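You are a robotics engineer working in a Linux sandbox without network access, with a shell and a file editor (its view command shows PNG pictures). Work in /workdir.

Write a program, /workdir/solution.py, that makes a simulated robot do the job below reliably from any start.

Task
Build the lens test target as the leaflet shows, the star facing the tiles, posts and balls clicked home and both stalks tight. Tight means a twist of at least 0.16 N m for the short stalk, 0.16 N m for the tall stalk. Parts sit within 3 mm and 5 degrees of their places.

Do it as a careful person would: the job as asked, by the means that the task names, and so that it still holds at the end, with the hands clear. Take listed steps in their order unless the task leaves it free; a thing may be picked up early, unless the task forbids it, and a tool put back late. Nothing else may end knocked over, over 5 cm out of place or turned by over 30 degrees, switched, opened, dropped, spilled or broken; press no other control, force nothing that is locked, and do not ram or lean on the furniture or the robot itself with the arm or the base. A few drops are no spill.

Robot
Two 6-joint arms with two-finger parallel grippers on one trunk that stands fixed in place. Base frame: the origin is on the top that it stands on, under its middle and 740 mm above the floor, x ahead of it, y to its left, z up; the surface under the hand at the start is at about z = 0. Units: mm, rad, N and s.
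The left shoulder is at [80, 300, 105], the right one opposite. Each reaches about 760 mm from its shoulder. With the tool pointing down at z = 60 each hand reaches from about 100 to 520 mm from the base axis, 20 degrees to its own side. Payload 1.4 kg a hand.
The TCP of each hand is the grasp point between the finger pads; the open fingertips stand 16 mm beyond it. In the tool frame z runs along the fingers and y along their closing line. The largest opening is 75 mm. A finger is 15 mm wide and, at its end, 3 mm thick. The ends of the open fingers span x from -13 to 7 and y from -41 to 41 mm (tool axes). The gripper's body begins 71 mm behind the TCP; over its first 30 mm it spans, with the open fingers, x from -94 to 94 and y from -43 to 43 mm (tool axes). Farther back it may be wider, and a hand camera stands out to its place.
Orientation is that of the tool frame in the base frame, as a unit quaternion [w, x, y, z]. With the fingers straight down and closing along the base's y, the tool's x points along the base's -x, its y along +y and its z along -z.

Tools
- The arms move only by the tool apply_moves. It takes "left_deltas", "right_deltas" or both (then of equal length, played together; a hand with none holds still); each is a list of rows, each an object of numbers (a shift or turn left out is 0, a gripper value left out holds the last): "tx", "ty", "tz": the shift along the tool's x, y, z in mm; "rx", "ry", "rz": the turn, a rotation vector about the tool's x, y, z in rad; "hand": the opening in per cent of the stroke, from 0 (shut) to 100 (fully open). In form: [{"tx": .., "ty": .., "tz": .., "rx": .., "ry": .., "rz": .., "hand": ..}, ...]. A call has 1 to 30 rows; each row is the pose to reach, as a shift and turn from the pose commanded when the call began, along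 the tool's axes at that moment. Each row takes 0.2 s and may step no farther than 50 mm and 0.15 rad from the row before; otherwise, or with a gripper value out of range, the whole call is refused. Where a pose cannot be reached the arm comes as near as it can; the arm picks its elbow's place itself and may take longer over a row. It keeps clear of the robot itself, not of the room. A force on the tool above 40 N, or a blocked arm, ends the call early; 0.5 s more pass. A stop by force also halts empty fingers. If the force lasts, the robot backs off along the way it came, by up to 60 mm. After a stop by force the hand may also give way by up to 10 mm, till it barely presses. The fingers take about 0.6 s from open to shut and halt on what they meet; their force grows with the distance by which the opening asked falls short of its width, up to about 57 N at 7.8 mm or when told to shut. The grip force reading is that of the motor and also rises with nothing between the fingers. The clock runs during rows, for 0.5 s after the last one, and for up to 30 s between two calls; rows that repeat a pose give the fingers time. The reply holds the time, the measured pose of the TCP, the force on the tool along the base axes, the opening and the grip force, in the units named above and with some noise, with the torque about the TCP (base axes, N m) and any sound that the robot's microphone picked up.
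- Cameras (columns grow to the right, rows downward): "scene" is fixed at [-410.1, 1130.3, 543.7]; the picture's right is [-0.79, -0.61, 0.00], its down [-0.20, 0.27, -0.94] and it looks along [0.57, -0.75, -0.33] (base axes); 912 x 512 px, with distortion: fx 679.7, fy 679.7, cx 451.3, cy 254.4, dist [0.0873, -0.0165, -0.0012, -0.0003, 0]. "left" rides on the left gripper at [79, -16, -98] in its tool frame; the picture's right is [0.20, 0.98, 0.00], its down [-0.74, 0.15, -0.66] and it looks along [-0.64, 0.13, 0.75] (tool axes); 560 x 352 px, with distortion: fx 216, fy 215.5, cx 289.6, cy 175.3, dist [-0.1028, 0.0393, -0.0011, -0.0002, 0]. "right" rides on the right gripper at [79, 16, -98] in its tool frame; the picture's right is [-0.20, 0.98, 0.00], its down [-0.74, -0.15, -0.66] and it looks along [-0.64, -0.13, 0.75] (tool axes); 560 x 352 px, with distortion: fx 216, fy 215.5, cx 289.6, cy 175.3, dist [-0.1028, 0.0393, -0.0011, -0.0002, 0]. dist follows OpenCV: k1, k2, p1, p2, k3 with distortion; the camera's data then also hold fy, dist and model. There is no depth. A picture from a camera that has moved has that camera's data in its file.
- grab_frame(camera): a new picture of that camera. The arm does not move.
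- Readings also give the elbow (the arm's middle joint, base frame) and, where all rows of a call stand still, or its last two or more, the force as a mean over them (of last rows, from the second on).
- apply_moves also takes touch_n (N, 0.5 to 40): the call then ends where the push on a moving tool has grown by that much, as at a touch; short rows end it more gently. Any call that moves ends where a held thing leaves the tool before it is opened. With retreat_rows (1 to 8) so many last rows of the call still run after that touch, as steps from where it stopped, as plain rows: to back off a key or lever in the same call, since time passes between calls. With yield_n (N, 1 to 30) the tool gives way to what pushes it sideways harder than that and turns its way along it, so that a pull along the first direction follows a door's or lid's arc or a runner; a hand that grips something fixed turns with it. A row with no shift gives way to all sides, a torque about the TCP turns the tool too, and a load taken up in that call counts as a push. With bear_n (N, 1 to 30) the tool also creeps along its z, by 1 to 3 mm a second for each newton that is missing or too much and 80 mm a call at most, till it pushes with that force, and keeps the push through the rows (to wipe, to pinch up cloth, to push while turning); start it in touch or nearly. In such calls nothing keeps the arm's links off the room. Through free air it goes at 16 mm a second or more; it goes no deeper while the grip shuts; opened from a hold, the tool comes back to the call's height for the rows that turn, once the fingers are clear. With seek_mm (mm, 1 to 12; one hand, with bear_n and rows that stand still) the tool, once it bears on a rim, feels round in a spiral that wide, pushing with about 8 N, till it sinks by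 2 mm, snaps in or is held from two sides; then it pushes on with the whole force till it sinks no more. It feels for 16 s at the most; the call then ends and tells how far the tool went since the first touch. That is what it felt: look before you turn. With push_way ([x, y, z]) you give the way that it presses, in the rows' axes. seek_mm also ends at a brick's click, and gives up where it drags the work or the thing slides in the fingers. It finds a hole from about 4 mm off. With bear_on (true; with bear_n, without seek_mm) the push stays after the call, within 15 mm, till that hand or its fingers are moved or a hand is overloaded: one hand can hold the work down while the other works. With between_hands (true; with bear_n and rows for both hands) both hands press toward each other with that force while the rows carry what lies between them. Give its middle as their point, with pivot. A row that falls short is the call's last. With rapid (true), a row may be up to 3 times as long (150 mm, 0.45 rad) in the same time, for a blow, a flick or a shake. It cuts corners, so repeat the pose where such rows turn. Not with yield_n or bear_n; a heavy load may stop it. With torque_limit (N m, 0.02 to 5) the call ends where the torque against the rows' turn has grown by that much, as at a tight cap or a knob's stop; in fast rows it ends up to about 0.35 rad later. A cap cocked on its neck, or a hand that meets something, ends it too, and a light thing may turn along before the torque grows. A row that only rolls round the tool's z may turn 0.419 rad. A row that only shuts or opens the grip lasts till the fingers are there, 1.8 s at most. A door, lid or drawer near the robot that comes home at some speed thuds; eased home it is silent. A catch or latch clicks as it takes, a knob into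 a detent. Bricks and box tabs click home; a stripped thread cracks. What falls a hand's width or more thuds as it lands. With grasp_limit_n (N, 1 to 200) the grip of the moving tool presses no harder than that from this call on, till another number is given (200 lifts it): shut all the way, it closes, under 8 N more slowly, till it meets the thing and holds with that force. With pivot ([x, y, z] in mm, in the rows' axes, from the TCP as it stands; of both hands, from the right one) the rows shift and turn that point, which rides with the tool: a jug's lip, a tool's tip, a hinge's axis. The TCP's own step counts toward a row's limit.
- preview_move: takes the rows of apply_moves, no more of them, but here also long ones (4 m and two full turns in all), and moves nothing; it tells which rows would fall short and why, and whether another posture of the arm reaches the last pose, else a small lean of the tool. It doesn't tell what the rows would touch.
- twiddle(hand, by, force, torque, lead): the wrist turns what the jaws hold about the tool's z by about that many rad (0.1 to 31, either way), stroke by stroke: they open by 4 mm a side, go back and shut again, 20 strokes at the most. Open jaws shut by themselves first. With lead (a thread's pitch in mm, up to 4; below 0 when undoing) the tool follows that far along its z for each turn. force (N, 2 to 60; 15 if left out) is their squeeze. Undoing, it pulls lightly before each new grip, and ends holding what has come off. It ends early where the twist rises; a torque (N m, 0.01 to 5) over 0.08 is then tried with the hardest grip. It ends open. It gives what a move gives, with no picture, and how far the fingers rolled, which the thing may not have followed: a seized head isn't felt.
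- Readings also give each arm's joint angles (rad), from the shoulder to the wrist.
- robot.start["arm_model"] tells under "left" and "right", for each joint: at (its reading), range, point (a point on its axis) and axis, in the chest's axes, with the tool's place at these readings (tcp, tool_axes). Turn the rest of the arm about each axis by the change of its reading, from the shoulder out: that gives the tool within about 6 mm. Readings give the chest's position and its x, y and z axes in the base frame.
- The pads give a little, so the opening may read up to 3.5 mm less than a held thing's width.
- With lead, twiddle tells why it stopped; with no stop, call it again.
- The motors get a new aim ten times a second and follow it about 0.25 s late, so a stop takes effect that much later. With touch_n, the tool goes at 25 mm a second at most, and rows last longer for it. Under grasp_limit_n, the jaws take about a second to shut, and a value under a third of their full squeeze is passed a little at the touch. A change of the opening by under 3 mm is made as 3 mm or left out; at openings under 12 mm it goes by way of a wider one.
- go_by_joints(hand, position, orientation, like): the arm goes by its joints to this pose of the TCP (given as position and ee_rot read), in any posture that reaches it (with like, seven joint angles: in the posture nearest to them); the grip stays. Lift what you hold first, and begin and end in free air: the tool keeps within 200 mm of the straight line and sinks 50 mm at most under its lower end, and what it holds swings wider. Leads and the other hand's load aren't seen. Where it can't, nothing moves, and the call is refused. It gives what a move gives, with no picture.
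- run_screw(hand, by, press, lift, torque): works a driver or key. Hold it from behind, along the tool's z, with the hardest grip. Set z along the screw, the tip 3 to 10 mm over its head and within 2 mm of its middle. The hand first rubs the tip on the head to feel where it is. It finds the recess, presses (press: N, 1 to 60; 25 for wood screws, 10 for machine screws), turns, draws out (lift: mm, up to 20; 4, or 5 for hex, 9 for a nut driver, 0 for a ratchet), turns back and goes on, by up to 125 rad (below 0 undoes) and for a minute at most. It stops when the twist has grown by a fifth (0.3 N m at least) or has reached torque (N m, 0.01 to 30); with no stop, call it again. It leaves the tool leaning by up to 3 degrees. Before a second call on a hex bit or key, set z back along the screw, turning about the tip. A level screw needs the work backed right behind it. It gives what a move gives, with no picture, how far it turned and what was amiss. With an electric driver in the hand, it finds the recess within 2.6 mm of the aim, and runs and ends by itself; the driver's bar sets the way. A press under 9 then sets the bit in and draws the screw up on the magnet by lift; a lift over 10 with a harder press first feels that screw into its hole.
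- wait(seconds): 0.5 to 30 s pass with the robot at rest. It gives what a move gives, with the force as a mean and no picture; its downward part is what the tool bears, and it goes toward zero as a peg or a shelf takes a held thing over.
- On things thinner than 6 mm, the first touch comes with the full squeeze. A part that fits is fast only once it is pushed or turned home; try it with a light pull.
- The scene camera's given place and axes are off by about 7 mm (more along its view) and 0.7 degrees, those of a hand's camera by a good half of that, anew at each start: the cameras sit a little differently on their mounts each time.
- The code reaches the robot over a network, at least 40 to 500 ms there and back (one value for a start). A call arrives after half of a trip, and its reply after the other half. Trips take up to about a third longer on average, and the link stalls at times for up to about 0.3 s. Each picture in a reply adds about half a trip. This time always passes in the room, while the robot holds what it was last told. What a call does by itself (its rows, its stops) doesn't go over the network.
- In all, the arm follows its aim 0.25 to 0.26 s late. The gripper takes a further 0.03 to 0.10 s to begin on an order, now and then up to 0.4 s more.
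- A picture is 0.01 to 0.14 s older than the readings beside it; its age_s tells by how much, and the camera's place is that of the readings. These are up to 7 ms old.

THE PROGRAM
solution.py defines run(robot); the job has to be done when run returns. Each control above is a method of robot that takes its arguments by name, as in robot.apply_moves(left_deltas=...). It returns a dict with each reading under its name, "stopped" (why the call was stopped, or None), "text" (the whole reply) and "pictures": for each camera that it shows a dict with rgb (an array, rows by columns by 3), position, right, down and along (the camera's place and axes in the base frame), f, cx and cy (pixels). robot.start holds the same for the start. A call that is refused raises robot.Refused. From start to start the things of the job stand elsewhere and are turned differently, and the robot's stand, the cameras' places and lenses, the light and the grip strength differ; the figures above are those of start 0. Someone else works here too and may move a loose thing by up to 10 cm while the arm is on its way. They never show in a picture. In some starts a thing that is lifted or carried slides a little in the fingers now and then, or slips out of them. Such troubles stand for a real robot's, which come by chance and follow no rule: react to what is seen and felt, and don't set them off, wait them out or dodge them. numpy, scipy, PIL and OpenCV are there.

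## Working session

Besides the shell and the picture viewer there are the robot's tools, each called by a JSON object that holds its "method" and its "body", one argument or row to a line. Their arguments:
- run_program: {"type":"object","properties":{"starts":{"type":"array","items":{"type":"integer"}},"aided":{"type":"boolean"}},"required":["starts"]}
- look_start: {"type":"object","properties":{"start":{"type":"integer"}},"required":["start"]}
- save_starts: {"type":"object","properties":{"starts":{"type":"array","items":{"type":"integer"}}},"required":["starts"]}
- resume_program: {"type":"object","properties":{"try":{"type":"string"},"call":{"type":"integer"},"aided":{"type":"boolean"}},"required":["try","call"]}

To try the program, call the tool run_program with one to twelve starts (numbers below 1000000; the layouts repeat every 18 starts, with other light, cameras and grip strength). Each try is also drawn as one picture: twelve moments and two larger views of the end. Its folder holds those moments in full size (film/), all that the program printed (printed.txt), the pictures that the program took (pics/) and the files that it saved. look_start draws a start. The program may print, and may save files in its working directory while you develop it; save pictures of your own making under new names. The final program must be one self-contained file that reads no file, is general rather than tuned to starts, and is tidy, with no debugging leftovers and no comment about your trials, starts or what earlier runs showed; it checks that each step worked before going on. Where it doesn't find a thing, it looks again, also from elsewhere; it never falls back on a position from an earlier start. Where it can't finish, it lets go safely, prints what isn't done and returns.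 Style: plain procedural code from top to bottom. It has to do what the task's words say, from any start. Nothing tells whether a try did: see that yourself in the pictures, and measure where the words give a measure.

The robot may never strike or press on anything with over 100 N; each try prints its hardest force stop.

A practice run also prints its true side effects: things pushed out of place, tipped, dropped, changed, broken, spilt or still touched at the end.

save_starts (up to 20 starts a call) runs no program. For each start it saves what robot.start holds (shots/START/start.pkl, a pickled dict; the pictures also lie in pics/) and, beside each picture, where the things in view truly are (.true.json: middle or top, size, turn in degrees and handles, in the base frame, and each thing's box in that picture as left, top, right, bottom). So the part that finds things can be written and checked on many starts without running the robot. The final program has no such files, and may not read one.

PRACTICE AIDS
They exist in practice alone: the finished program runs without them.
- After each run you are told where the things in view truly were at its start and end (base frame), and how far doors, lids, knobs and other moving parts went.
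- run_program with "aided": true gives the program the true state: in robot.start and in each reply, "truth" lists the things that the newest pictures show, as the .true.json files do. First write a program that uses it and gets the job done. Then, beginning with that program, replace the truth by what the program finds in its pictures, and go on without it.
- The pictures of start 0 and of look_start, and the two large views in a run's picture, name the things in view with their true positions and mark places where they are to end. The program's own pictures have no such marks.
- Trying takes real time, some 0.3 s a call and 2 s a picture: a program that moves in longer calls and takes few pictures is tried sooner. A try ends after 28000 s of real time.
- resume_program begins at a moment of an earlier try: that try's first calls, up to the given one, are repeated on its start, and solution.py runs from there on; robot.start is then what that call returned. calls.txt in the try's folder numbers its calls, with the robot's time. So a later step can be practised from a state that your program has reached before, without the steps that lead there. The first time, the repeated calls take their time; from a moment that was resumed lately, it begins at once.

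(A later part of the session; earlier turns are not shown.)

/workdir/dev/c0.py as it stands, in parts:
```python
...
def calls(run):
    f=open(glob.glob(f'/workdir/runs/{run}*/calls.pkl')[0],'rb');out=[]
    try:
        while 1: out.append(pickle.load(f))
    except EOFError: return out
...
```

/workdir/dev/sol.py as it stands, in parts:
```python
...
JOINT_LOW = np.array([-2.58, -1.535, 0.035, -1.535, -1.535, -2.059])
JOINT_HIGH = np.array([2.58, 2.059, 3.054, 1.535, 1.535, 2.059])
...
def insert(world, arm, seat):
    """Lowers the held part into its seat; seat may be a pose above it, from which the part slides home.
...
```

```bash
cd /workdir/src; cat 88_finish.py 90_run.py 86_put.py
```

```text
# ---------------------------------------------------------------- checking a part and making it fast

def sits_home(world, part, views):
    """Whether the views show the part in its place; None if they show too little of that place."""
    seat, screens = nearest_alike(part, world.base @ part.seat, part.at), known_things(world, part)

    def near(at):
        miss = gap(at @ pose(part.form.centre), nearest_alike(part, seat, at) @ pose(part.form.centre))
        trace("miss", part.name, miss / [1, 1, 1, DEG, DEG, DEG])  # dev
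        return np.linalg.norm(miss[:3]) < 3 and np.linalg.norm(miss[3:]) < 5 * DEG

    if part.kind == "chart":
        seen = fit_print(views, seat, screens)
        if seen: trace("seated", part.name, seen.support, seen.count, view=views[0], items=[(part.form, seen.at)])  # dev
        return seen and bool(seen.support > 0.5 and near(seen.at))
    home = fit_shape(part.form, seat, views, (3, 2, 2), belief(0.6, 0.8), None, screens, 0.5)
    if home.count < 25:
        return None
    starts = [home.at] + [nudge(seat, (x, y, ENTRY[part.kind], 0, 0, 0)) for x, y in ((0, 0), (3, 3), (3, -3), (-3, 3), (-3, -3))]
    free = fits(part.form, starts, views, (6, 4, 3, 2), belief(4, 7), None, screens)
    trace("seated", part.name, home.support, home.count, "free", free.support, view=views[0], items=[(part.form, free.at), (part.form, home.at)])  # dev
    return bool(home.support > 0.48 and (near(free.at) or home.support > (0.75 if len(views) > 2 else 0.9) * free.support))


def check_seated(world, part, views):
    """Makes sure from these anchored views, or in doubt from new ones all round, that a part sits in its place.
    Else it counts as lying loose somewhere near."""
    for _ in range(2):
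        if views and sits_home(world, part, views):
            return
        views = look_round(world, part.at[:3, 3])
        anchor(world, views)
    if sits_home(world, part, views) is False:
        part.placed, part.lost, part.last = False, True, part.at[:3, 3]
        raise Failed(f"the {part.name} does not sit in its place")


def approach(world, part, paths, stations, opening):
    """Brings the better hand up to the best of several paths of tool poses, given in the frame of a part on the base.
    Gives that arm, and that path as the arm's readings have it."""
    arms = list(world.arms.values())
    costs = np.array([strain(at_rest(world), arm, part, part.at @ stations, np.full(len(paths), opening)) for arm in arms])
    costs += 3 * (1 + paths[:, 0, 2, 2]) + world.dice.uniform(0, 0.2, costs.shape)
    which, best = np.unravel_index(costs.argmin(), costs.shape)
    trace("approach", arms[which].name, costs.min(), paths[best, 0, :3, 2])  # dev
    if not np.isfinite(costs.min()):
        raise Failed(f"no hand gets at the {part.name}")
    park(world, arms[1 - which])
    travel(world, arms[which], joints_for(arms[which], backed(part.at @ paths[best, 0], STANDOFF))[0], opening)
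    patch = anchor(world, [snap(world, arms[which])])
    return arms[which], inverse(patch) @ part.at @ paths[best]


def push_home(world, part):
    """Presses a post or a ball from above with the fingertips, one on each side of its top, till it clicks."""
    top = (POST_HEIGHT if part.kind == "post" else BALL_MIDDLE + 18) * EZ
    grips = np.array([grip[0] for grip in pinches((0,), 0, [(*top, 14.6, 0)], range(-30, 31, 10))])
    paths = (turned_alike(part, np.eye(4))[:, None] @ grips).reshape(-1, 1, 4, 4)
    arm, (tool,) = approach(world, part, paths, np.concatenate([paths, backed(paths, STANDOFF)], 1), 12)
    snaps = world.snaps
    glide(world, arm, shifted(tool, 6 * EZ))
    settle(world, arm, shifted(tool, 6 * EZ), 1.4)
    glide(world, arm, tool, 3)
    press(world, arm, tool, carry(tool, (-1, 0, 14.6)), range(4, 37, 4))
    drive_to(world, arm, shifted(tool, 25 * EZ), 12)
    part.fast = world.snaps > snaps
    if not part.fast:
        check_seated(world, part, [])
        raise Failed(f"the {part.name} does not click home")


def tighten(world, part):
    """Takes a stalk by its knurled foot and turns it in small steps, till the twist shows that it is tight.
    A stroke with open fingers tells how much of that twist is the joints' friction."""
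    grips = np.array([grip[0] for grip in pinches(np.arange(0, 360, 7.5), FOOT_WIDTH, [(0, 0, 9, 9, 0)], range(0, 46, 5))])
    grips = grips[room(carry(grips, BODY_SPHERES[:, :3]), BODY_SPHERES[:, 3], [(part.form, np.eye(4))]) > 8]
    paths, opening = spin(EZ, -np.arange(8) * 3 * DEG) @ grips[:, None], FOOT_WIDTH + 11
    marks = paths[:, [0, 3, 7]]
    arm, path = approach(world, part, paths, np.concatenate([marks, backed(marks, 18), backed(marks, STANDOFF)], 1), opening)
    rows = joints_for(arm, path)[0]
    pinch(world, arm, path[0], FOOT_WIDTH, part.name)
    set_fingers(world, arm, opening)
    idle = np.mean([drive(world, arm, row, 2)[arm.name + "_moment"][2] for row in rows[:5]][2:])
    for stroke in range(20):
        retrace(world, arm, rows[::-2])
        drive(world, arm, rows[0], 2)
        set_fingers(world, arm, 0)
        twists = []
        while len(twists) < len(rows) - 1 and max(twists, default=0) < 2 * TIGHT:
            twists.append(drive(world, arm, rows[1 + len(twists)], 2)[arm.name + "_moment"][2] - idle)
        set_fingers(world, arm, opening)
        trace("twists", idle, np.array(twists) * 100)  # dev
        part.fast = max(twists) >= 2 * TIGHT or stroke > 1 and np.median(twists) > 1.25 * TIGHT
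        if part.fast:
            break
    glide(world, arm, backed(tool_now(arm), 30))
    if not part.fast:
        raise Failed(f"the {part.name} does not get tight")
    print(f"The {part.name} took a twist of {max(twists):.2f} N m.")


# ---------------------------------------------------------------- the job

FASTENINGS = {"post": push_home, "ball": push_home, "stalk": tighten}


def holder_of(world, part):
    return next((arm for arm in world.arms.values() if arm.load is part), None)


def move_part(world, part):
    """Takes a part one stage on: into its seat, or to where it can be gripped for that.
    A part that is still held after a mishap gets a new grip: the chart from the other hand, any other on the table."""
    for arm in world.arms.values():
        calibrate(arm)
    arm, spot = holder_of(world, part), None
    afresh = arm is not None
    if not afresh:
        if part.at is None or part.lost:
            find(world, part)
        plan = plan_for(world, part)
        trace("PLAN", part.name, plan.arm.name, plan.cost, "spot" if plan.spot is not None else "meet" if plan.passing else "direct", plan.grip[:3, 3], plan.grip[:3, 2])  # dev
        take(world, part, plan)
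        arm, spot, afresh = hand_over(world, plan.arm, plan.passing) if plan.passing else plan.arm, plan.spot, plan.askew
    elif part.kind == "chart":
        check_hold(world, arm, call_witness(world, arm))
        arm, afresh = hand_over(world, arm, new_meeting(world, arm)), False
    (cost,), (seat,) = seat_costs(at_rest(world), arm, part, holding(arm))
    park(world, world.arms[OTHER[arm.name]])
    if afresh or spot is not None or not np.isfinite(cost):
        if part.kind != "chart":
            set_down(world, arm, spot)
        return
    (screw_on if part.kind == "stalk" else insert)(world, arm, seat)
    let_go(world, arm)
    part.placed, part.at, part.lost = True, nearest_alike(part, world.base @ part.seat, seat), False
    if not part.fast:
        views = [snap(world, one) for one in world.arms.values() if one is arm or not is_parked(one)]
        anchor(world, views)
        check_seated(world, part, views)


def build_in(world, part):
    """Puts a part in its place and makes it fast, starting over after each mishap."""
    for _ in range(14):
        _save(world, part.name)  # dev
        try:
            if world.astray and not holder_of(world, part):
                find_base(world)
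            if not part.placed:
                move_part(world, part)
            if part.placed and not part.fast and part.kind in FASTENINGS:
                FASTENINGS[part.kind](world, part)
            if part.placed:
                return
        except world.mishaps as trouble:
            print(f"While working on the {part.name}: {trouble}.")
            trace("TROUBLE", part.name, trouble)  # dev
    raise Failed(f"the {part.name} could not be put in")


def survey(world):
    """Finds the base and the parts."""
    rise(world)
    views = [view for arm in world.arms.values() for view in tour(world, arm)]
    park(world, world.arms["right"])
    take_stock(world, views)
    take_stock_again(world, views + [view for hand in ("right", "left") for view in study_base(world, world.arms[hand])])


def stand_clear(world):
    """Puts down whatever the hands still hold and parks both arms."""
    for arm in world.arms.values():
        with contextlib.suppress(*world.mishaps):
            if arm.load:
                set_down(world, arm, None)
        with contextlib.suppress(*world.mishaps):
            park(world, arm)


def inspect(world):
    """Looks at the finished target from all round, and tells whether the parts that only rest in it are still there."""
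    views = look_round(world, carry(world.base, 30 * EZ))
    anchor(world, views)
    for part in world.parts:
        if not part.fast:
            with contextlib.suppress(Failed):
                check_seated(world, part, views)
    return all(part.placed for part in world.parts)


def run(robot):
    world = new_world(robot)
    try:
        survey(world)
        for _ in range(2):
            for part in world.parts:
                build_in(world, part)
            if inspect(world):
                break
    except world.mishaps as trouble:
        print(f"Stopped: {trouble}.")
    stand_clear(world)
    missing = [part.name for part in world.parts if not part.placed or part.kind in FASTENINGS and not part.fast]
    print("Not done: " + ", ".join(missing) + "." if missing else "The lens test target is built.")
# ---------------------------------------------------------------- putting a part down or in

# For each kind of part: how deep it is first lowered into its seat, and how deep it has to get to count as entered.
PROBES = {"tile": (8, 1.5), "post": (9, 4.5), "chart": (7, 2.5), "rail": (8, 3.5), "ramp": (8, 1.5), "stalk": (THREAD_LEAD_IN, 3.25),
          "ball": (8.5, 4.25)}
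LEAST_SWEEP = 15 * DEG


def aim_held(world, arm, at, pace=4):
    """In touch with something: aims the held part at a true pose."""
    drive_to(world, arm, at @ inverse(arm.grasp), pace)


def set_down(world, arm, planned):
    """Puts the held part on the table: at the planned spot, if there is one and the hand reaches it, else at a free one.
    Where the fingers are in the way, it is let go a little above the spot."""
    part, best, drops = arm.load, (np.inf, None), np.array([0, 5, 10, 20])
    spots = (spot for rest in part.rests for spot in itertools.islice(free_spots(world, part, rest), 60))
    for spot in itertools.chain([] if planned is None else [planned], spots):
        poses = turned_alike(part, spot) if part.form.round_z else spot[None]
        poses = shifted(poses[:, None], drops[:, None] * EZ).reshape(-1, 4, 4)
        costs = put_costs(world, arm, part, holding(arm), poses, HOVER)[:, 0] + np.resize(drops, len(poses))
        best = min(best, (costs.min(), poses[costs.argmin()]), key=lambda pair: pair[0])
        if best[0] < (10 if spot is planned else 2.5):
            break
    cost, spot = best
    if not np.isfinite(cost):
        raise Failed(f"there is no place to put the {part.name} down")
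    carry_to(world, arm, shifted(spot, HOVER * EZ))
    check_hold(world, arm)
    for height in (4, -2):
        creep(world, arm, shifted(spot, height * EZ))
    aim_held(world, arm, shifted(spot, max(height_over(arm, spot), 0) * EZ))
    part.at, part.lost = settled(world, part, let_go(world, arm)), False


def witness_merits(world, arm, cameras):
    """How well each pose of the other hand's camera shows the held part's foot and the base, across the holding hand's line of sight."""
    other, part, at, merits = world.arms[OTHER[arm.name]], arm.load, held_pose(arm), []
    blind, foot = unit((tool_now(arm) @ arm.mount)[:3, 3] - at[:3, 3]), part_spheres(part.form, at)[:, :3]
    foot = foot[foot[:, 2] < foot[:, 2].min() + (90 if part.kind == "chart" else 30)]
    points, globes = np.vstack([foot, carry(world.base, BASE.point[::20])]), [(shape([s]), at) for s in part.form.solids if s.ball]
    screens = arm_shapes(arm) + world.trunk + loose_things(world) + globes
    for camera in cameras:
        sight, local = camera[:3, 3] - at[:3, 3], carry(inverse(camera), points)
        seen = unscreened(Record(at=camera), points, screens + [(fingers(other.name, 13), camera @ inverse(other.mount))])
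        seen &= (np.abs(local[:, :2]) < local[:, 2:] * (1.1, 0.75)).all(1)
        across = 1 - max((unit(sight) @ blind) ** 2, (unit(sight) @ at[:3, 1]) ** 2 * (part.kind == "rail"))
        if part.kind == "chart":
            across = np.interp(-unit(sight) @ at[:3, 0], (0.35, 0.6, 0.8, 1), (0, 1, 1, 0.6))
        slant = np.interp(unit(sight)[2], (0.15, 0.4, 0.6, 1), (0.1, 1, 1, 0.2))
        merits.append(seen[:len(foot)].mean() ** 3 * (0.2 + seen[len(foot):].mean()) * across * slant / np.linalg.norm(sight))
    return merits


def call_witness(world, arm):
    """Brings the other hand's camera to where it shows best what the holding hand's camera cannot, clear of that hand's way down."""
    other, part, at = world.arms[OTHER[arm.name]], arm.load, held_pose(arm)
    joints, cameras = viewpoints(world, other, at[:3, 3], 185, 400, 1200, 30 * DEG)
    lowered = [(form, shifted(place, -share * (ENTRY[part.kind] + HOVER) * EZ))
               for form, place in arm_shapes(arm, BERTH) + [(part.form, at)] for share in (0.5, 1)]
    clear = arm_room(other, joints, hand_spheres(other.name, 13), lowered) > 12 if len(joints) else []
    for index in np.argsort(witness_merits(world, arm, cameras[clear]))[::-1][:3]:
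        with contextlib.suppress(NoWay):
            travel(world, other, joints[clear][index], 13)
            return [other]
    return []


def line_up(world, arm, seat, witnesses):
    """Looks at the held part and its seat (a pose on the base). Gives the seat's pose as this arm's readings have it."""
    views = [snap(world, one) for one in [arm] + witnesses]
    patch = anchor(world, views)
    fit_held(world, arm, views, patch @ tool_now(arm))
    if witnesses: trace("witness", view=views[1], items=[(gauge(world)[0], world.base), (arm.load.form, patch @ held_pose(arm))])  # dev
    return inverse(patch) @ nearest_alike(arm.load, world.base @ seat, patch @ held_pose(arm))


def height_over(arm, seat):
    """How high the held part is over its seat, with what the links give way unread under its push."""
    at, (_, points, axes) = held_pose(arm), arm_chain(arm.name, arm.joints)
    give = (np.cross(at[:3, 3] - points, EZ) * axes).sum(1) ** 2 @ LINK_GIVE / 1000
    trace("over", gap(at, seat) / [1, 1, 1, DEG, DEG, DEG], "F", arm.force, "->", at[2, 3] - seat[2, 3] + give * max(arm.force[2] - 2, 0))  # dev
    return at[2, 3] - seat[2, 3] + give * max(arm.force[2] - 2, 0)


def creep(world, arm, at):
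    """Lowers the held part to a pose, mending half of what it is off, as the arm's steps scatter."""
    miss = gap(at, held_pose(arm))
    trace("  creep", miss / [1, 1, 1, DEG, DEG, DEG])  # dev
    glide(world, arm, nudge(held_pose(arm), miss * [0.6, 0.6, 1, 0.7, 0.7, 0.7]) @ inverse(arm.grasp), 3)


def foot_height(arm, seat):
    """How high the highest corner of the held part's foot is over its seat; inf if a corner is off to a side."""
    corners = oblong(0, 0, 0, *(arm.load.form.high - arm.load.form.low)[:2])
    misses = carry(held_pose(arm), corners) - carry(seat, corners)
    trace("foot", misses[:, 2], np.abs(misses[:, :2]).max(0))  # dev
    return misses[:, 2].max() if np.abs(misses[:, :2]).max() < 4.5 else np.inf


def turning_rows(arm, at, angle):
    """Rows of joints that turn the held part clockwise about its axis, from a pose on."""
    curve = joints_for(arm, at @ spin(EZ, -np.linspace(0, angle, 36)) @ inverse(arm.grasp), arm.play)[0]
    return np.vstack([curve[0], spaced(arm, curve, 10)])


def enter(world, arm, goal, entry):
    """Lowers the held part a little way into the mouth of its seat, and tells whether it got there.
    A stalk that hangs on its stud is turned to and fro, so that it slips on."""
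    depth, enough = PROBES[arm.load.kind]
    glide(world, arm, shifted(goal, (entry + 8) * EZ) @ inverse(arm.grasp))
    for height in (6, 4, 2, -depth):
        if arm.force[2] > 16:
            return False
        creep(world, arm, shifted(goal, (entry + height) * EZ))
    if arm.load.kind == "stalk" and height_over(arm, goal) > entry - enough:
        rows = turning_rows(arm, shifted(goal, (entry - depth) * EZ), LEAST_SWEEP)
        send(world, arm, np.vstack(2 * [rows, rows[::-1]]), start=arm.aim)
    return height_over(arm, goal) < entry - enough


def sink(world, arm, goal, entry):
    """Takes the entered part down as far as it goes, and eases the hand. Posts and balls are pressed to make them click."""
    part, snaps = arm.load, world.snaps
    for height in np.linspace(held_pose(arm)[2, 3] - goal[2, 3], -2.5, 2 + int(entry / 24))[1:]:
        aim_held(world, arm, shifted(goal, height * EZ))
        if height_over(arm, goal) > max(height, 0) + 5:
            break
    if part.kind in FASTENINGS:
        press(world, arm, goal @ inverse(arm.grasp), goal[:3, 3], (5, 10, 14, 18, 22) if part.kind == "post" else (5, 10))
        part.fast = world.snaps > snaps
    elif height_over(arm, goal) > 4:
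        stuck = shifted(goal, height_over(arm, goal) * EZ)
        press(world, arm, stuck @ inverse(arm.grasp), stuck[:3, 3], (3, 6))
    left = 0 if part.kind in FASTENINGS else max(held_pose(arm)[2, 3] - goal[2, 3], 0)
    aim_held(world, arm, shifted(goal, left * EZ), 8)


def try_seat(world, arm, seat, goal, entry, witnesses):
    """One try to get the held part home. As parts can swing in the fingers unfelt, pictures have the last word."""
    part = arm.load
    if not enter(world, arm, goal, entry):
        return False
    if part.kind == "stalk":
        return True
    if part.kind == "chart":
        goal = line_up(world, arm, seat, witnesses)
        if foot_height(arm, goal) > entry - PROBES["chart"][1]:
            return False
    sink(world, arm, goal, entry)
    if part.fast or part.kind == "tile" and height_over(arm, goal) < 3.3:
        return True
    return foot_height(arm, line_up(world, arm, seat, witnesses)) < 0.65 * entry


def insert(world, arm, seat):
    """Lowers the held part into its seat; seat may be a pose above it, from which the part slides home.
    Where it meets the rim, both hands look again and it is tried a little to each side.
    Gives the seat's pose as the arm's readings have it."""
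    part, witnesses = arm.load, []
    entry = (world.base @ part.seat)[2, 3] + ENTRY[part.kind] - seat[2, 3]
    carry_to(world, arm, shifted(seat, (entry + HOVER) * EZ))
    seat = inverse(world.base) @ seat
    for attempt in range(16):
        if attempt in (6, 11) or not witnesses and attempt in (0, 1, 3)[part.kind == "tile":]:
            witnesses = call_witness(world, arm) or witnesses
        goal = line_up(world, arm, seat, witnesses)
        aside = 0.6 * np.sqrt(max(attempt - 1, 0)) * np.array([np.cos(2.4 * attempt), np.sin(2.4 * attempt), np.sin(1.7 * attempt)])
        aside *= 0.5 if part.kind == "chart" else 1
        if try_seat(world, arm, seat, nudge(goal, np.r_[aside[:2], 0, 0, 0, 0.4 * aside[2] / part.form.radius]), entry, witnesses):
            return goal
        aim_held(world, arm, shifted(goal, (max(entry + 2, height_over(arm, goal)) + 6) * EZ), 6)
    raise Failed(f"the {part.name} does not go in")


def roll_range(world, arm, seat):
    """The longest run of clockwise turns of a stalk on its stud that the hand can follow."""
    turns = -np.arange(144) * 5 * DEG
    free = put_costs(world, arm, arm.load, holding(arm), seat @ spin(EZ, turns[:72]), STUD_HEIGHT + HOVER)[:, 0] < 4
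    runs = [list(run) for clear, run in itertools.groupby(range(144), lambda index: free[index % 72]) if clear]
    return turns[max(runs, key=len, default=[0])[:36]]


def screw_on(world, arm, seat):
    """Sets the held stalk on its stud and screws it down by its shaft, stroke by stroke, till the twist rises twice in a row."""
    turns, other = roll_range(at_rest(world), arm, seat), world.arms[OTHER[arm.name]]
    trace("range", turns[[0, -1]] / DEG)  # dev
    if np.ptp(turns) < LEAST_SWEEP:
        raise Failed(f"there is no room to turn the {arm.load.name}")
    goal = insert(world, arm, seat @ spin(EZ, turns[0]))
    goal = shifted(goal, (STUD_HEIGHT - THREAD_LEAD_IN) * EZ)
    aim_held(world, arm, goal)
    with contextlib.suppress(NoWay):
        travel(world, other, mirrored(other.name, PARKED))
    rows, opening, stops = turning_rows(arm, goal, np.ptp(turns)), arm.width + 9, 0
    for turned in np.arange(0, 7, np.ptp(turns) / (2 * np.pi)):
        reply = retrace(world, arm, rows, **({"torque_limit": 0.18} if turned > 3 else {}))
        trace("stroke", turned, reply[arm.name + "_moment"][2], reply["stopped"], gap(held_pose(arm), goal)[:3], arm.force)  # dev
        stops = stops + 1 if reply["stopped"] else 0
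        if stops == 2:
            break
        set_fingers(world, arm, opening)
        retrace(world, arm, rows[::-1])
        set_fingers(world, arm, 0)
```

```bash
cd /workdir/src; cat 74_search.py 84_take.py
```

```text
# ---------------------------------------------------------------- finding the parts

CELL = 3.0
LEVELS = (7, 20, 45, 75, 100)


def floor_at(world, points):
    """The height of the table, the mat or the plate under points."""
    def over(form, at):
        local = carry(inverse(at), points)[..., :2]
        return ((local > form.low[:2]) & (local < form.high[:2])).all(-1)

    return np.where(over(BASE, world.base), BASE_TOP, MAT_TOP * over(MAT, world.mat))


def known_things(world, without=None):
    """What may hide a part: pairs of shape and pose."""
    return [(BASE, world.base), (HOLDERS, world.mat), (LEAFLET, world.mat)] + loose_things(world, without)


def likeness(tint, colour):
    """From 0 to 1: how like a colour, and how unlike the bare mat and table, the tints are."""
    def near(name):
        mean, spread = np.array(COLOURS[name], np.float32)
        return np.exp(-((((tint - mean) / spread) ** 2).sum(-1) / 5) ** 2)

    return near(colour) * (1 - np.maximum(near("mat"), near("table")))


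def tint_map(world, views, low, high, screens):
    """The median tints that the views show, past the screens, at points on some levels over the floor."""
    grid = level_grid(CELL, low, high)
    grid[..., 2] = floor_at(world, grid)
    images, levels = [tints(view, world.arms[view.hand].white, screens) for view in views], []
    for height in LEVELS:
        rows = []
        for strip in np.array_split(grid + height * EZ, 4):
            stack = np.sort([tints_at(view, image, strip) for view, image in zip(views, images)], 0)
            count = np.isfinite(stack).sum(0, keepdims=True)
            middle = sum(np.take_along_axis(stack, index, 0)[0] for index in ((count - 1) // 2, count // 2)) / 2
            rows.append(np.where(count[0] > 1, middle, 0))
        levels.append(np.concatenate(rows))
    return Record(points=grid, tints=levels)


def resting(form, rest):
    """The tilted shape with its middle over the origin and its lowest point on z = 0."""
    lowest = min(carry(rest, piece.corners)[:, 2].min() - piece.bevel for piece in form.solids)
    return shifted(rest, -np.r_[carry(rest, form.centre)[:2], lowest])


def candidates(chart, part, count=3):
    """The poses in which the part's sections best match the map, for each way that it can lie."""
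    form, found = part.form, []
    colours = sorted({piece.colour for piece in form.solids} - {None})
    fields = {colour: [likeness(tint, colour) for tint in chart.tints] for colour in colours}
    patch = level_grid(CELL / 2, [-form.radius - 12] * 2, [form.radius + 12] * 2).reshape(-1, 3)
    for rest in (resting(form, rest) for rest in part.rests):
        local = carry(inverse(rest), np.concatenate([patch + height * EZ for height in LEVELS]))
        away, sections = distances(form, local, 20).reshape(len(LEVELS), -1), []
        for colour in colours:
            own = distances(shape([piece for piece in form.solids if piece.colour == colour]), local, 20).reshape(away.shape)
            inside, around = own < 1, (away > 6) & (own < 14)
            values = (inside / (inside.sum() + 1) - 0.6 * around / (around.sum() + 1)) / len(colours)
            sections += [(field, patch[row != 0], row[row != 0]) for field, row in zip(fields[colour], values) if row.any()]
        yaws = np.arange(0, 2 * np.pi, 7 / form.radius) if tilt(rest) > 0.1 or not form.round_z else [0]
        best, best_yaw = np.zeros((2,) + chart.points.shape[:2])
        for yaw in yaws:
            score = sum(swept(*section, yaw, CELL) for section in sections)
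            best, best_yaw = np.maximum(score, best), np.where(score > best, yaw, best_yaw)
        for _ in range(count):
            cell = np.unravel_index(best.argmax(), best.shape)
            found.append((best[cell], pose(chart.points[cell], turn(best_yaw[cell] * EZ)) @ rest))
            best[np.linalg.norm(chart.points - chart.points[cell], axis=-1) < 20] = 0
    top = max(score for score, _ in found)
    return [at for score, at in found if score > max(0.08, 0.5 * top)]


def read_print(view, at, screens):
    """The pose of the chart, slid and turned in its plane, in which its print best matches a view."""
    face, step = at @ FACE, 1.25
    grid = level_grid(step, (-130, -110), (130, 110))
    spots, seen = project(view, carry(face, grid))
    seen &= unscreened(view, carry(face, grid.reshape(-1, 3)), view.screens + screens).reshape(seen.shape)
    light = np.log(read_at(view.rgb, spots).mean(2) + 10)
    field = np.clip(light - cv2.blur(light, (9, 9)), -0.4, 0.4) * seen
    patch = level_grid(step / 2, (-70, -47), (70, 47))
    ink = np.zeros(patch.shape[:2], np.float32)
    cv2.fillPoly(ink, [np.round((corners[:, 1::-1] + (47, 70)) * 32 / step).astype(np.int32) for corners in INK], 1, shift=4)
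    values, yaws = (cv2.blur(ink, (18, 18)) - ink).ravel(), np.arange(-36, 37, 1.5) * DEG
    scores = np.array([swept(field, patch.reshape(-1, 3), values, yaw, step) for yaw in yaws])
    best, row, column = np.unravel_index(scores.argmax(), scores.shape)
    return face @ pose(grid[row, column], turn(yaws[best] * EZ)) @ inverse(FACE)


def fit_print(views, at, screens):
    """Fits the chart, near this pose, in the views that face its print; None if there is no such view."""
    views = [view for view in views if len(seen_edges(view, CHART, at, screens)[0]) > 280]
    starts = [read_print(view, at, screens) for view in views]
    return fits(CHART, starts, views, (4, 3, 2, 2), belief(3, 2), None, screens) if views else None


def glitters(form, at, views, screens):
    """Whether the brightness on a ball departs from smooth shading, as on a mirror; None if too little of it shows."""
    flat = np.vstack([ring(radius, 0, count=3 * radius) for radius in range(2, 15, 2)])
    cap, centre = flat + np.sqrt(19 ** 2 - (flat ** 2).sum(1, keepdims=True)) * EZ, carry(at, BALL_MIDDLE * EZ)
    misses = []
    for view in views:
        points = centre + cap @ swing(EZ, view.at[:3, 3] - centre).T
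        spots, seen = project(view, points)
        seen &= unscreened(view, points, view.screens + screens + [(shape(form.solids[1:]), at)], 2)
        if seen.mean() > 0.5:
            light, terms = np.log(read_at(view.rgb, spots[seen]) + 3).mean(1), np.c_[cap, np.ones(len(cap))][seen]
            misses.append(np.median(np.abs(light - terms @ np.linalg.lstsq(terms, light, rcond=None)[0])))
    return bool(np.median(misses) > 0.065) if misses else None


def colour_match(form, at, views, screens):
    """From 0 to 1: how well the views show the colours of the shape's solids, and show them nowhere round it."""
    matches, spills = [], [0.0]
    painted = [piece for piece in form.solids if piece.colour]
    if painted[0].ball and glitters(form, at, views, screens) is (painted[0].colour != "mirror"):
        return 0.0
    for piece in painted:
        middle = piece.corners.mean(0)
        inner = middle + 6 * np.vstack([np.eye(3), -np.eye(3)]) if piece.ball else middle + 0.6 * (piece.corners - middle)
        others = [(shape([other]), at) for other in painted if other.colour != piece.colour]
        points, values = carry(at, inner), []
        for view in views:
            values.extend(likeness(tints_at(view, view.tint, points[unscreened(view, points, screens + others)]), piece.colour))
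        matches.append((np.nansum(values) + 0.5) / (np.isfinite(values).sum() + 1))
    for view in views:
        points, ways, _, contour = seen_edges(view, form, at, screens)
        points, ways = carry(at, points[contour]), ways[contour] @ at[:3, :3].T
        beyond = points + np.cross(ways, view.at[:3, 3] - points) * 3.5 / view.lens[0]
        tint = tints_at(view, view.tint, beyond[unscreened(view, beyond, screens + [(form, at)], 0)])
        spills.extend(np.max([likeness(tint, piece.colour) for piece in painted], 0))
    return np.mean(matches) * (1 - np.nanmean(spills)) ** 2


def best_views(world, views, form, at, screens, count):
    """The views that show a shape largest."""
    sizes = [len(seen_edges(view, form, at, screens)[0]) / np.linalg.norm(view.at[:3, 3] - carry(at, form.centre)) ** 2
             for view in views]
    chosen = [views[index] for index in np.argsort(sizes)[::-1][:count] if sizes[index] > 0.2 * max(sizes)]
    for view in chosen:
        if not hasattr(view, "tint"):
            view.tint = tints(view, world.arms[view.hand].white)
    return chosen


def rivals(world, part, at):
    """The poses that are easily mistaken for this one."""
    form, middle = part.form, carry(at, part.form.centre)
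    if part.kind not in ("tile", "ball"):
        length = at[:3, np.argmax(form.high - form.low)]
        turned = [at @ spin(EZ, angle * DEG) for angle in (45, 90, 135)] if part.kind == "post" else []
        return turned + [shifted(at, length * slide) for slide in (-15, -7, 7, 15) if abs(length[2]) < 0.7]
    spot = pose([*middle[:2], floor_at(world, middle)])
    yaws = (0, 30, 60, 90, 120, 150) if part.kind == "tile" else range(0, 360, 40)
    return [spot @ spin(EZ, yaw * DEG) @ resting(form, rest) for rest in part.rests
            for yaw in (yaws if tilt(rest) > 0.1 else yaws[:1 if form.round_z else 3])]


def appraise(world, part, starts, views, prior=belief((6, 6, 4), (5, 5, 15)), slack=1.2, rounds=3):
    """Fits a part from several first poses, then from the rivals of the best.
    Gives the result whose edges and colours agree best, with that score."""
    screens, best = known_things(world, part), Record(score=0.0, support=0.0)
    for _ in range(rounds):
        before = best.score
        for at in starts:
            near = best_views(world, views, part.form, at, screens, 5)
            result = fit_shape(part.form, at, near, (7, 5, 3, 2), prior, None, screens, slack)
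            if result.support > best.score and room(carry(result.at, part.form.centre)[None], np.zeros(1), screens) > 0:
                result.colour = colour_match(part.form, result.at, near, screens)
                result.score = result.support * (0.2 + 0.8 * result.colour) * result.count / (result.count + 20)
                best = result if result.score > best.score else best
        if best.score < before + 0.03 or best.score > 0.7:
            return best
        starts = rivals(world, part, best.at)
    return best
# ---------------------------------------------------------------- taking a part

def spot_again(world, arm, part, loose):
    """Fits a part in a new close view and, if it lies loose, makes sure that it still is where it was.
    Of a part that has been found a second time, clear edges are enough."""
    view, prior = snap(world, arm), belief((2, 2, 0.6), (1, 1, 6)) if loose else belief(1.2, 1)
    starts = [shifted(part.at, aside * tool_now(arm)[:3, 1]) for aside in (0, -4, 4)]
    result = appraise(world, part, starts, [view], prior, 0.01, rounds=1)
    trace("spot", part.name, result.score, result.score and result.support, result.score and gap(result.at, part.at) / [1, 1, 1, DEG, DEG, DEG], view=view, items=[(part.form, getattr(result, "at", part.at))])  # dev
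    if loose and result.support < 0.6:
        starts = shifted(part.at, np.vstack([ring(7, 0, count=6), ring(14, 0, count=12)]))
        nearby = appraise(world, part, starts, [view], belief((4, 4, 0.6), (1, 1, 15)), 0.01)
        if nearby.support > max(0.6, result.support + 0.15):
            part.at, part.lost, part.shunned = settled(world, part, nearby.at), False, part.shunned[:-1]
            raise Failed(f"the {part.name} lies a little aside")
    clear = credible(part, result) or len(part.shunned) > 1 and result.support > 0.45
    if clear and np.linalg.norm(carry(result.at, part.form.centre) - carry(part.at, part.form.centre)) < 9:
        part.at = squared(world, part, nearest_alike(part, result.at, part.at))
    elif loose:
        raise Failed(f"the {part.name} is not where it was")


def pinch(world, arm, tool, width, name, back=STANDOFF):
    """Takes the open fingers straight on to a tool pose and shuts them on something so wide. Else they open and draw back.
    The joints' friction can feel like a touch, so the hand goes on after one for as long as it gets further."""
    opening = arm.width
    glide(world, arm, backed(tool, 24))
    settle(world, arm, backed(tool, 24), 1.6)
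    left, stalls = 24, 0
    while left > 2.5 and stalls < 2:
        touched = glide(world, arm, tool, 5, touch_n=12)["stopped"]
        left, before = (inverse(tool_now(arm)) @ tool)[2, 3] if touched else 0, left
        stalls += left > before - 2
    if left < 4:
        settle(world, arm, tool, 1.6)
    if left < 4 and np.linalg.norm(gap(tool, tool_now(arm))[:3]) < 7:
        set_fingers(world, arm, 0)
        if max(width - 4.5, 1) < arm.width < width + 2.5:
            return
        set_fingers(world, arm, max(opening, arm.width + RELEASE_GAP))
    glide(world, arm, backed(tool, back))
    raise Failed(f"the fingers did not get the {name}")


def grip(world, part, plan, loose):
    """Goes to a part, looks at it and shuts the fingers on it.
    If that fails, the part counts as lost and the grip is shunned from then on."""
    arm, tool, part.last, part.lost = plan.arm, part.at @ plan.grip, part.at[:3, 3], True
    part.shunned.append((arm.name, tool))
    travel(world, arm, joints_for(arm, backed(tool, plan.standoff))[0], plan.opening)
    spot_again(world, arm, part, loose)
    tool = part.at @ plan.grip
    pinch(world, arm, tool, plan.width, part.name, plan.standoff)
    part.shunned.pop()
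    grasp = pose(-(inverse(tool) @ tool_now(arm))[:3, 3] * [1, 0, 1]) @ spin(EY, -gap(inverse(tool) @ tool_now(arm), np.eye(4))[4])
    arm.load, arm.held_width, part.at, part.lost = part, arm.width, None, False
    arm.grasp = arm.taken = grasp @ plan.grasp


def check_hold(world, arm, witnesses=()):
    fit_held(world, arm, [snap(world, one) for one in (arm, *witnesses)], tool_now(arm))
    arm.taken = arm.grasp


def let_go(world, arm, back=30):
    """Opens the fingers a little and draws them back off the part. Gives the pose in which it was left."""
    at = held_pose(arm)
    set_fingers(world, arm, arm.width + 1 + RELEASE_GAP)
    arm.load = None
    glide(world, arm, backed(tool_now(arm), back))
    return at


def lift(world, arm):
    """Lifts the gripped part. If it jams in its holder, the hand yields to where it has been pulled, and tries again."""
    part, height = arm.load, tool_now(arm)[2, 3] + LIFT
    for _ in range(4):
        drive_to(world, arm, shifted(tool_now(arm), (height - tool_now(arm)[2, 3]) * EZ), 9)
        if tool_now(arm)[2, 3] > height - 10:
            return
        trace("JAM", arm.force, height - tool_now(arm)[2, 3])  # dev
        drive_to(world, arm, shifted(tool_now(arm), np.clip(0.3 * arm.force * [1, 1, 0], -2, 2) - 3 * EZ), 9)
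    part.at, part.lost = let_go(world, arm), True
    raise Failed(f"the {part.name} did not come along")


def take(world, part, plan):
    park(world, world.arms[OTHER[plan.arm.name]])
    grip(world, part, plan, not in_holder(world, part, part.at[:3, 3]))
    lift(world, plan.arm)
    check_hold(world, plan.arm)


def holding(arm):
    """The present grip, as a list of one."""
    return Record(at=inverse(arm.grasp)[None], width=np.array([arm.width + 1]), cost=0, ease=2.5)


def carry_to(world, arm, at):
    travel(world, arm, joints_for(arm, at @ inverse(arm.grasp))[0])


def new_meeting(world, giver):
    """A hand-over from the present grip: if it can be, to a grip with which the other hand can seat the part."""
    part, calm = giver.load, at_rest(world)
    costs = np.minimum(seat_costs(calm, calm.arms[OTHER[giver.name]], part, part.grips)[0], 20 + part.grips.cost)
    passing = best_meeting(calm, part, calm.arms[giver.name], holding(giver), costs[None], np.inf)
    if passing is None:
        raise Failed(f"the other hand cannot take the {part.name}")
    return passing


def hand_over(world, giver, passing):
    """Passes what one hand holds to the other."""
    part, taker = giver.load, world.arms[OTHER[giver.name]]
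    park(world, taker)
    carry_to(world, giver, passing.at)
    check_hold(world, giver)
    part.at = nearest_alike(part, held_pose(giver), passing.at)
    tool, width = part.grips.at[passing.second], part.grips.width[passing.second]
    try:
        grip(world, part, Record(arm=taker, grip=tool, grasp=inverse(tool), width=width, opening=width + WIDE_GAP,
                                 standoff=standoff(part, tool)), False)
    finally:
        part.at = None
    let_go(world, giver, standoff(part, inverse(giver.grasp)))
    park(world, giver)
    check_hold(world, taker)
    return taker
```

```bash
cd /workdir/dev; cat tr.sh; cat c0.py; ls /workdir/runs | tail -15; ls /workdir/runs/040_start82; grep -n "" /workdir/runs/040_start82/calls.txt | sed -n 695,716p | cut -c1-260
```

```text
#!/bin/bash
# usage: tr.sh run [from] [to]
sed -e 's/\(left\|right\) joints allow a turn about the tool.s z of: \[[^]]*\]|\?//g' -e "s/, 'push_way': \[[^]]*\]//" -e 's/apply_moves //' -e 's/the force on the tool changed by as much as was asked.*/TOUCH/' -e 's/-0\.0/0/g;s/ 0\.0/ 0/g' /workdir/runs/$1*/trace.txt | grep -v '^[0-9]* found' | awk -v a=${2:-0} -v b=${3:-99999} '$1>=a && $1<=b' | cut -c1-${W:-200}
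import pickle,sys,glob,__main__
import sol
from sol import *
np.set_printoptions(precision=1,suppress=True,linewidth=170)
def calls(run):
    f=open(glob.glob(f'/workdir/runs/{run}*/calls.pkl')[0],'rb');out=[]
    try:
        while 1: out.append(pickle.load(f))
    except EOFError: return out
def world_at(run,n):
    fs=sorted(glob.glob(f'/workdir/runs/{run}*/w/*.pkl'),key=lambda f:int(f.split('/')[-1][:-4]))
    f=[f for f in fs if int(f.split('/')[-1][:-4])<=n][-1]
    return _renew(pickle.load(open(f,"rb"))[0])
_t=open("/workdir/dev/t_common.py").read();exec(_t[_t.index("def _renew"):_t.index("def _load")])
038_start70
038_start71
039_start60
040_start72
040_start73
040_start74
040_start75
040_start76
040_start77
040_start78
040_start79
040_start80
040_start81
040_start82
040_start83
calls.pkl
calls.txt
film
film.png
pics
printed.txt
replies.txt
solution.py
trace.txt
v
w
695:695 1307.8 s apply_moves
696:696 1311.6 s apply_moves
697:697 1313.1 s apply_moves
698:698 1316.5 s apply_moves
699:699 1317.5 s apply_moves
700:700 1321.5 s apply_moves
701:701 1323.0 s apply_moves
702:702 1325.4 s apply_moves
703:703 1326.4 s apply_moves
704:704 1327.9 s apply_moves
705:705 1329.4 s apply_moves
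706:706 1330.7 s apply_moves
707:707 1330.8 s grab_frame
708:708 1334.4 s apply_moves
709:709 1337.8 s apply_moves
710:710 1341.0 s apply_moves
711:711 1342.5 s apply_moves
712:712 1342.6 s grab_frame
713:713 1345.8 s apply_moves
714:714 1349.7 s apply_moves
715:715 1353.2 s apply_moves
716:716 1353.3 s grab_frame
```

```bash
cd /workdir/dev; cat t_common.py t_full.py; grep -n "tall stalk" /workdir/runs/040_start82/printed.txt | cut -c1-200 | head -40
```

```text
import pickle as _pk, time as _tm, os as _os, json as _js
_log = open('trace.txt', 'w'); _N = [0, 0]
def _fmt(a):
    if isinstance(a, (float, np.floating)): return '%.2f' % a
    if isinstance(a, np.ndarray): return '[' + ' '.join('%.1f' % x for x in a.ravel()) + ']'
    return str(a)
def trace(*a, view=None, items=()):
    tag = ''
    if view is not None:
        _N[1] += 1; tag = ' <v%d>' % _N[1]; _os.makedirs('v', exist_ok=True)
        d = {k: x for k, x in vars(view).items() if k not in ('tint', 'screens', 'blockers')}
        names = {id(BASE): 'BASE'}; names.update({id(p.form): p.name for p in _W[0].parts})
        _pk.dump((d, view.screens[0][1], [(names.get(id(f), f), at) for f, at in items]), open('v/%d.pkl' % _N[1], 'wb'))
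    _log.write('%d ' % _N[0] + ' '.join(map(_fmt, a)) + tag + '\n'); _log.flush()
class _Proxy:
    def __init__(s, r): s._r = r; s.start = r.start; s.Refused = r.Refused; s.f = open('replies.txt', 'w'); s.p = open('calls.pkl', 'wb')
    def __getattr__(s, k):
        def call(**kw):
            t = _tm.time(); r = getattr(s._r, k)(**kw); _N[0] += 1
            _pk.dump((_N[0], k, kw, {a: b for a, b in r.items() if a != 'pictures'}), s.p); s.p.flush()
            opt = {a: b for a, b in kw.items() if not a.endswith('deltas')}
            s.f.write('#%d %s %s (%.1fs real)\n%s\n' % (_N[0], k, opt, _tm.time() - t, r['text'])); s.f.flush()
            extra = [l for l in r['text'].splitlines() if not l.startswith(('clock', 'left_', 'right_', 'chest'))]
            if k != 'grab_frame':
                h = 'left' if 'left_deltas' in kw or kw.get('hand') == 'left' else 'right'
                if opt or r['stopped'] or len(extra) > 1: trace('   >', k, opt, 'F', np.array(r[h + '_force']), 'w', r[h + '_width'], '|'.join(extra)[:330])
            return r
        return call
_W = [None]
def _save(world, tag):
    r, m = world.robot, world.mishaps; world.robot = world.mishaps = None; _os.makedirs('w', exist_ok=True)
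    _pk.dump((world, _N[0]), open('w/%d.pkl' % _N[0], 'wb')); world.robot, world.mishaps = r, m; trace('== saved', tag)
def _renew(world):
    olds = {p.name: p for p in world.parts}; world.parts = []
    for new in new_parts():
        old = olds[new.name]; keep = {k: getattr(old, k) for k in ('at', 'placed', 'last', 'lost', 'fast', 'shunned') if hasattr(old, k)}
        keep.setdefault('fast', old.placed and old.kind in FASTENINGS)
        old.__dict__.pop('grips', None); old.__dict__.update(vars(new), **keep); world.parts.append(old); grips_of(old)
    for arm in world.arms.values(): arm.balks = getattr(arm, 'balks', 0)
    world.astray = getattr(world, 'astray', False)
    world.mat = getattr(world, 'mat', world.base); world.snaps = getattr(world, 'snaps', 0)
    world.trunk = [(POLE, np.eye(4))] + [(PEDESTAL, pose(arm_foot(hand))) for hand in SIDE]
    world.floors = [(TABLE, np.eye(4)), (MAT, world.mat), (HOLDERS, world.mat), (BASE, world.base)]
    world.fixtures = world.trunk + [(LEAFLET, world.mat), (OUTSKIRTS, world.mat)]
    return world
def _load(path, robot):
    world, n = _pk.load(open(path, 'rb')); world.robot = robot; world.mishaps = (Failed, robot.Refused, ValueError); _N[0] = n; _renew(world)
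    for arm in world.arms.values(): arm.joints = read_joints(arm.name, robot.start) if 'left_position' in robot.start else arm.joints
    return world
_CFG = _js.load(open('/workdir/dev/cfg.json')) if _os.path.exists('/workdir/dev/cfg.json') else {}
import traceback as _tb
_run,_survey,_new_world,_build_in=run,survey,new_world,build_in
def run(robot):
    global survey,new_world,build_in
    robot=_Proxy(robot)
    def new_world(robot):
        _W[0]=_load(_CFG['resume'],robot) if _CFG.get('resume') else _new_world(robot)
        return _W[0]
    if _CFG.get('resume'): survey=lambda world: None
    def build_in(world,part):
        k=world.parts.index(part)
        if k>_CFG.get('upto',99): raise Failed('enough')
        if k in _CFG.get('parts',range(18)) and not (part.placed and (part.fast or part.kind not in FASTENINGS)): _build_in(world,part)
    try: _run(robot)
    except Exception:
        trace(_tb.format_exc().replace('\n','\n%d '%_N[0]));print('CRASH',_tb.format_exc()[-200:])
    _save(_W[0],'end')
2:While working on the tall stalk: the base is not where it was.
3:The tall stalk took a twist of 0.27 N m.
```

```bash
cd /workdir/dev; W=170 ./tr.sh 040_start82 690 730; cat /workdir/runs/040_start82/printed.txt | cut -c1-160
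cat > /tmp/q.py <<'E'
import sys; sys.path.insert(0,'/workdir/dev')
from c0 import *
cs=calls('040_start82')
for n,k,kw,r in cs[698:712]:
    h='left'
    print(n,k,len(kw.get('left_deltas',[])),np.array(r[h+'_position']),np.array(r[h+'_force']),r[h+'_width'],np.round(r[h+'_joint angles'],2).tolist())
print(JOINT_LOW.tolist(),JOINT_HIGH.tolist())
E
OMP_NUM_THREADS=1 python3 /tmp/q.py
```

```text
692    > {'torque_limit': 0.18} F [2.5 -6.8 4.6] w 11.50 
692 stroke 3.56 05 None [0.7 1.9 2.7] [2.5 -6.8 4.6]
696    > {'torque_limit': 0.18} F [2.9 -4.7 6.3] w 11.80 
696 stroke 3.78 0.11 None [0.3 1.7 2.6] [2.9 -4.7 6.3]
700    > {'torque_limit': 0.18} F [-3.8 5.8 0] w 11.50 stopped in row 11 (left hand): the torque grew by the amount asked; the commanded pose is now the measured one
700 stroke 4.00 09 stopped in row 11 (left hand): the torque grew by the amount asked; the commanded pose is now the measured one [-0.4 0.5 2.0] [-3.8 5.8 0]
704    > {'torque_limit': 0.18} F [-5.5 5.0 -0.1] w 11.50 stopped in row 4 (left hand): the torque grew by the amount asked; the commanded pose is now the measured one
704 stroke 4.22 -0.13 stopped in row 4 (left hand): the torque grew by the amount asked; the commanded pose is now the measured one [0.2 -0.5 0.4] [-5.5 5.0 -0.1]
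707 base 0.77 613 [0.5 1.1 -0.3 0.1 0.1 0.2] <v147>
707 seated tall stalk 0.67 127 free 0.67 <v148>
707 miss tall stalk [0 0.3 0.2 0.1 0.1 0]
707 approach left 1.12 [0.4 0.1 -0.9]
707 travel left 2
712 base 0.12 455 [2.4 2.4 -6.4 0.9 -0.1 1.2] <v149>
712 TROUBLE tall stalk the base is not where it was
712 == saved tall stalk
712 get clear 2
724 find base 0.49
724 BASE MOVED [35.8 51.2 0.6 0.1 -0.2 2.0]
724 approach left 1.12 [0.3 0 -0.9]
727 base 0.72 408 [0 1.5 0.1 0.1 0.2 0.2] <v150>
728   settle [-0.7 1.2 0.5] [0.3 0.2 0.1]
729    > {'touch_n': 12} F [-1.0 0.9 1.7] w 36.60 
729   settle [-1.4 1.9 -1.2] [0.0 -0.4 -0.3]
730   settle [-1.7 0.8 0.1] [0.4 -0.4 -0.5]
The short stalk took a twist of 0.33 N m.
While working on the tall stalk: the base is not where it was.
The tall stalk took a twist of 0.27 N m.
While working on the mirror ball: the fingers did not get the mirror ball.
While working on the mirror ball: the fingers did not get the mirror ball.
While working on the mirror ball: the mirror ball is nowhere to be seen.
While working on the mirror ball: the mirror ball is nowhere to be seen.
While working on the mirror ball: the mirror ball is not where it was.
While working on the mirror ball: the mirror ball is not where it was.
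While working on the mirror ball: the mirror ball is not where it was.
While working on the mirror ball: the mirror ball lies a little aside.
While working on the grey ball: the grey ball lies a little aside.
While working on the rail: no grip reaches the rail.
While working on the rail: no grip reaches the rail.
While working on the rail: no grip reaches the rail.
While working on the rail: no grip reaches the rail.
While working on the rail: no grip reaches the rail.
While working on the rail: no grip reaches the rail.
While working on the rail: no grip reaches the rail.
While working on the rail: no grip reaches the rail.
While working on the rail: no grip reaches the rail.
While working on the rail: no grip reaches the rail.
While working on the rail: no grip reaches the rail.
While working on the rail: no grip reaches the rail.
While working on the rail: no grip reaches the rail.
While working on the rail: no grip reaches the rail.
Stopped: the rail could not be put in.
Not done: rail.
699 apply_moves 1 [388.3  45.8  76.1] [ 4.8 -5.5  2.3] 11.5 [0.74, 0.75, 0.0, 0.99, 1.41, 1.6, -0.67]
700 apply_moves 14 [388.7  45.4  75.5] [-3.8  5.8  0. ] 11.5 [0.77, 0.59, 0.0, 1.26, 1.31, 1.59, -1.53]
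701 apply_moves 1 [388.6  45.2  75.5] [0.1 0.4 0.2] 20.7 [0.77, 0.59, 0.0, 1.26, 1.31, 1.59, -1.53]
702 apply_moves 9 [388.3  45.5  74. ] [ 0.5 -0.9  0.1] 20.7 [0.74, 0.75, 0.0, 1.0, 1.4, 1.61, -0.66]
703 apply_moves 1 [388.3  45.4  74.1] [-4.2  3.4 -0.5] 11.8 [0.74, 0.75, 0.0, 1.0, 1.4, 1.61, -0.66]
704 apply_moves 14 [387.4  44.7  74.1] [-5.5  5.  -0.1] 11.5 [0.75, 0.74, 0.0, 1.03, 1.39, 1.6, -0.76]
705 apply_moves 1 [387.6  44.9  74.1] [ 0.7 -0.3 -0.4] 19.6 [0.75, 0.74, 0.0, 1.03, 1.39, 1.6, -0.77]
706 apply_moves 3 [387.5  46.3 104. ] [-3.3  2.6 -1.4] 19.6 [0.74, 0.74, 0.0, 0.9, 1.51, 1.6, -0.76]Traceback (most recent call last):
  File "/tmp/q.py", line 6, in <module>
    print(n,k,len(kw.get('left_deltas',[])),np.array(r[h+'_position']),np.array(r[h+'_force']),r[h+'_width'],np.round(r[h+'_joint angles'],2).tolist())
                                                     ~^^^^^^^^^^^^^^^
KeyError: 'left_position'
```

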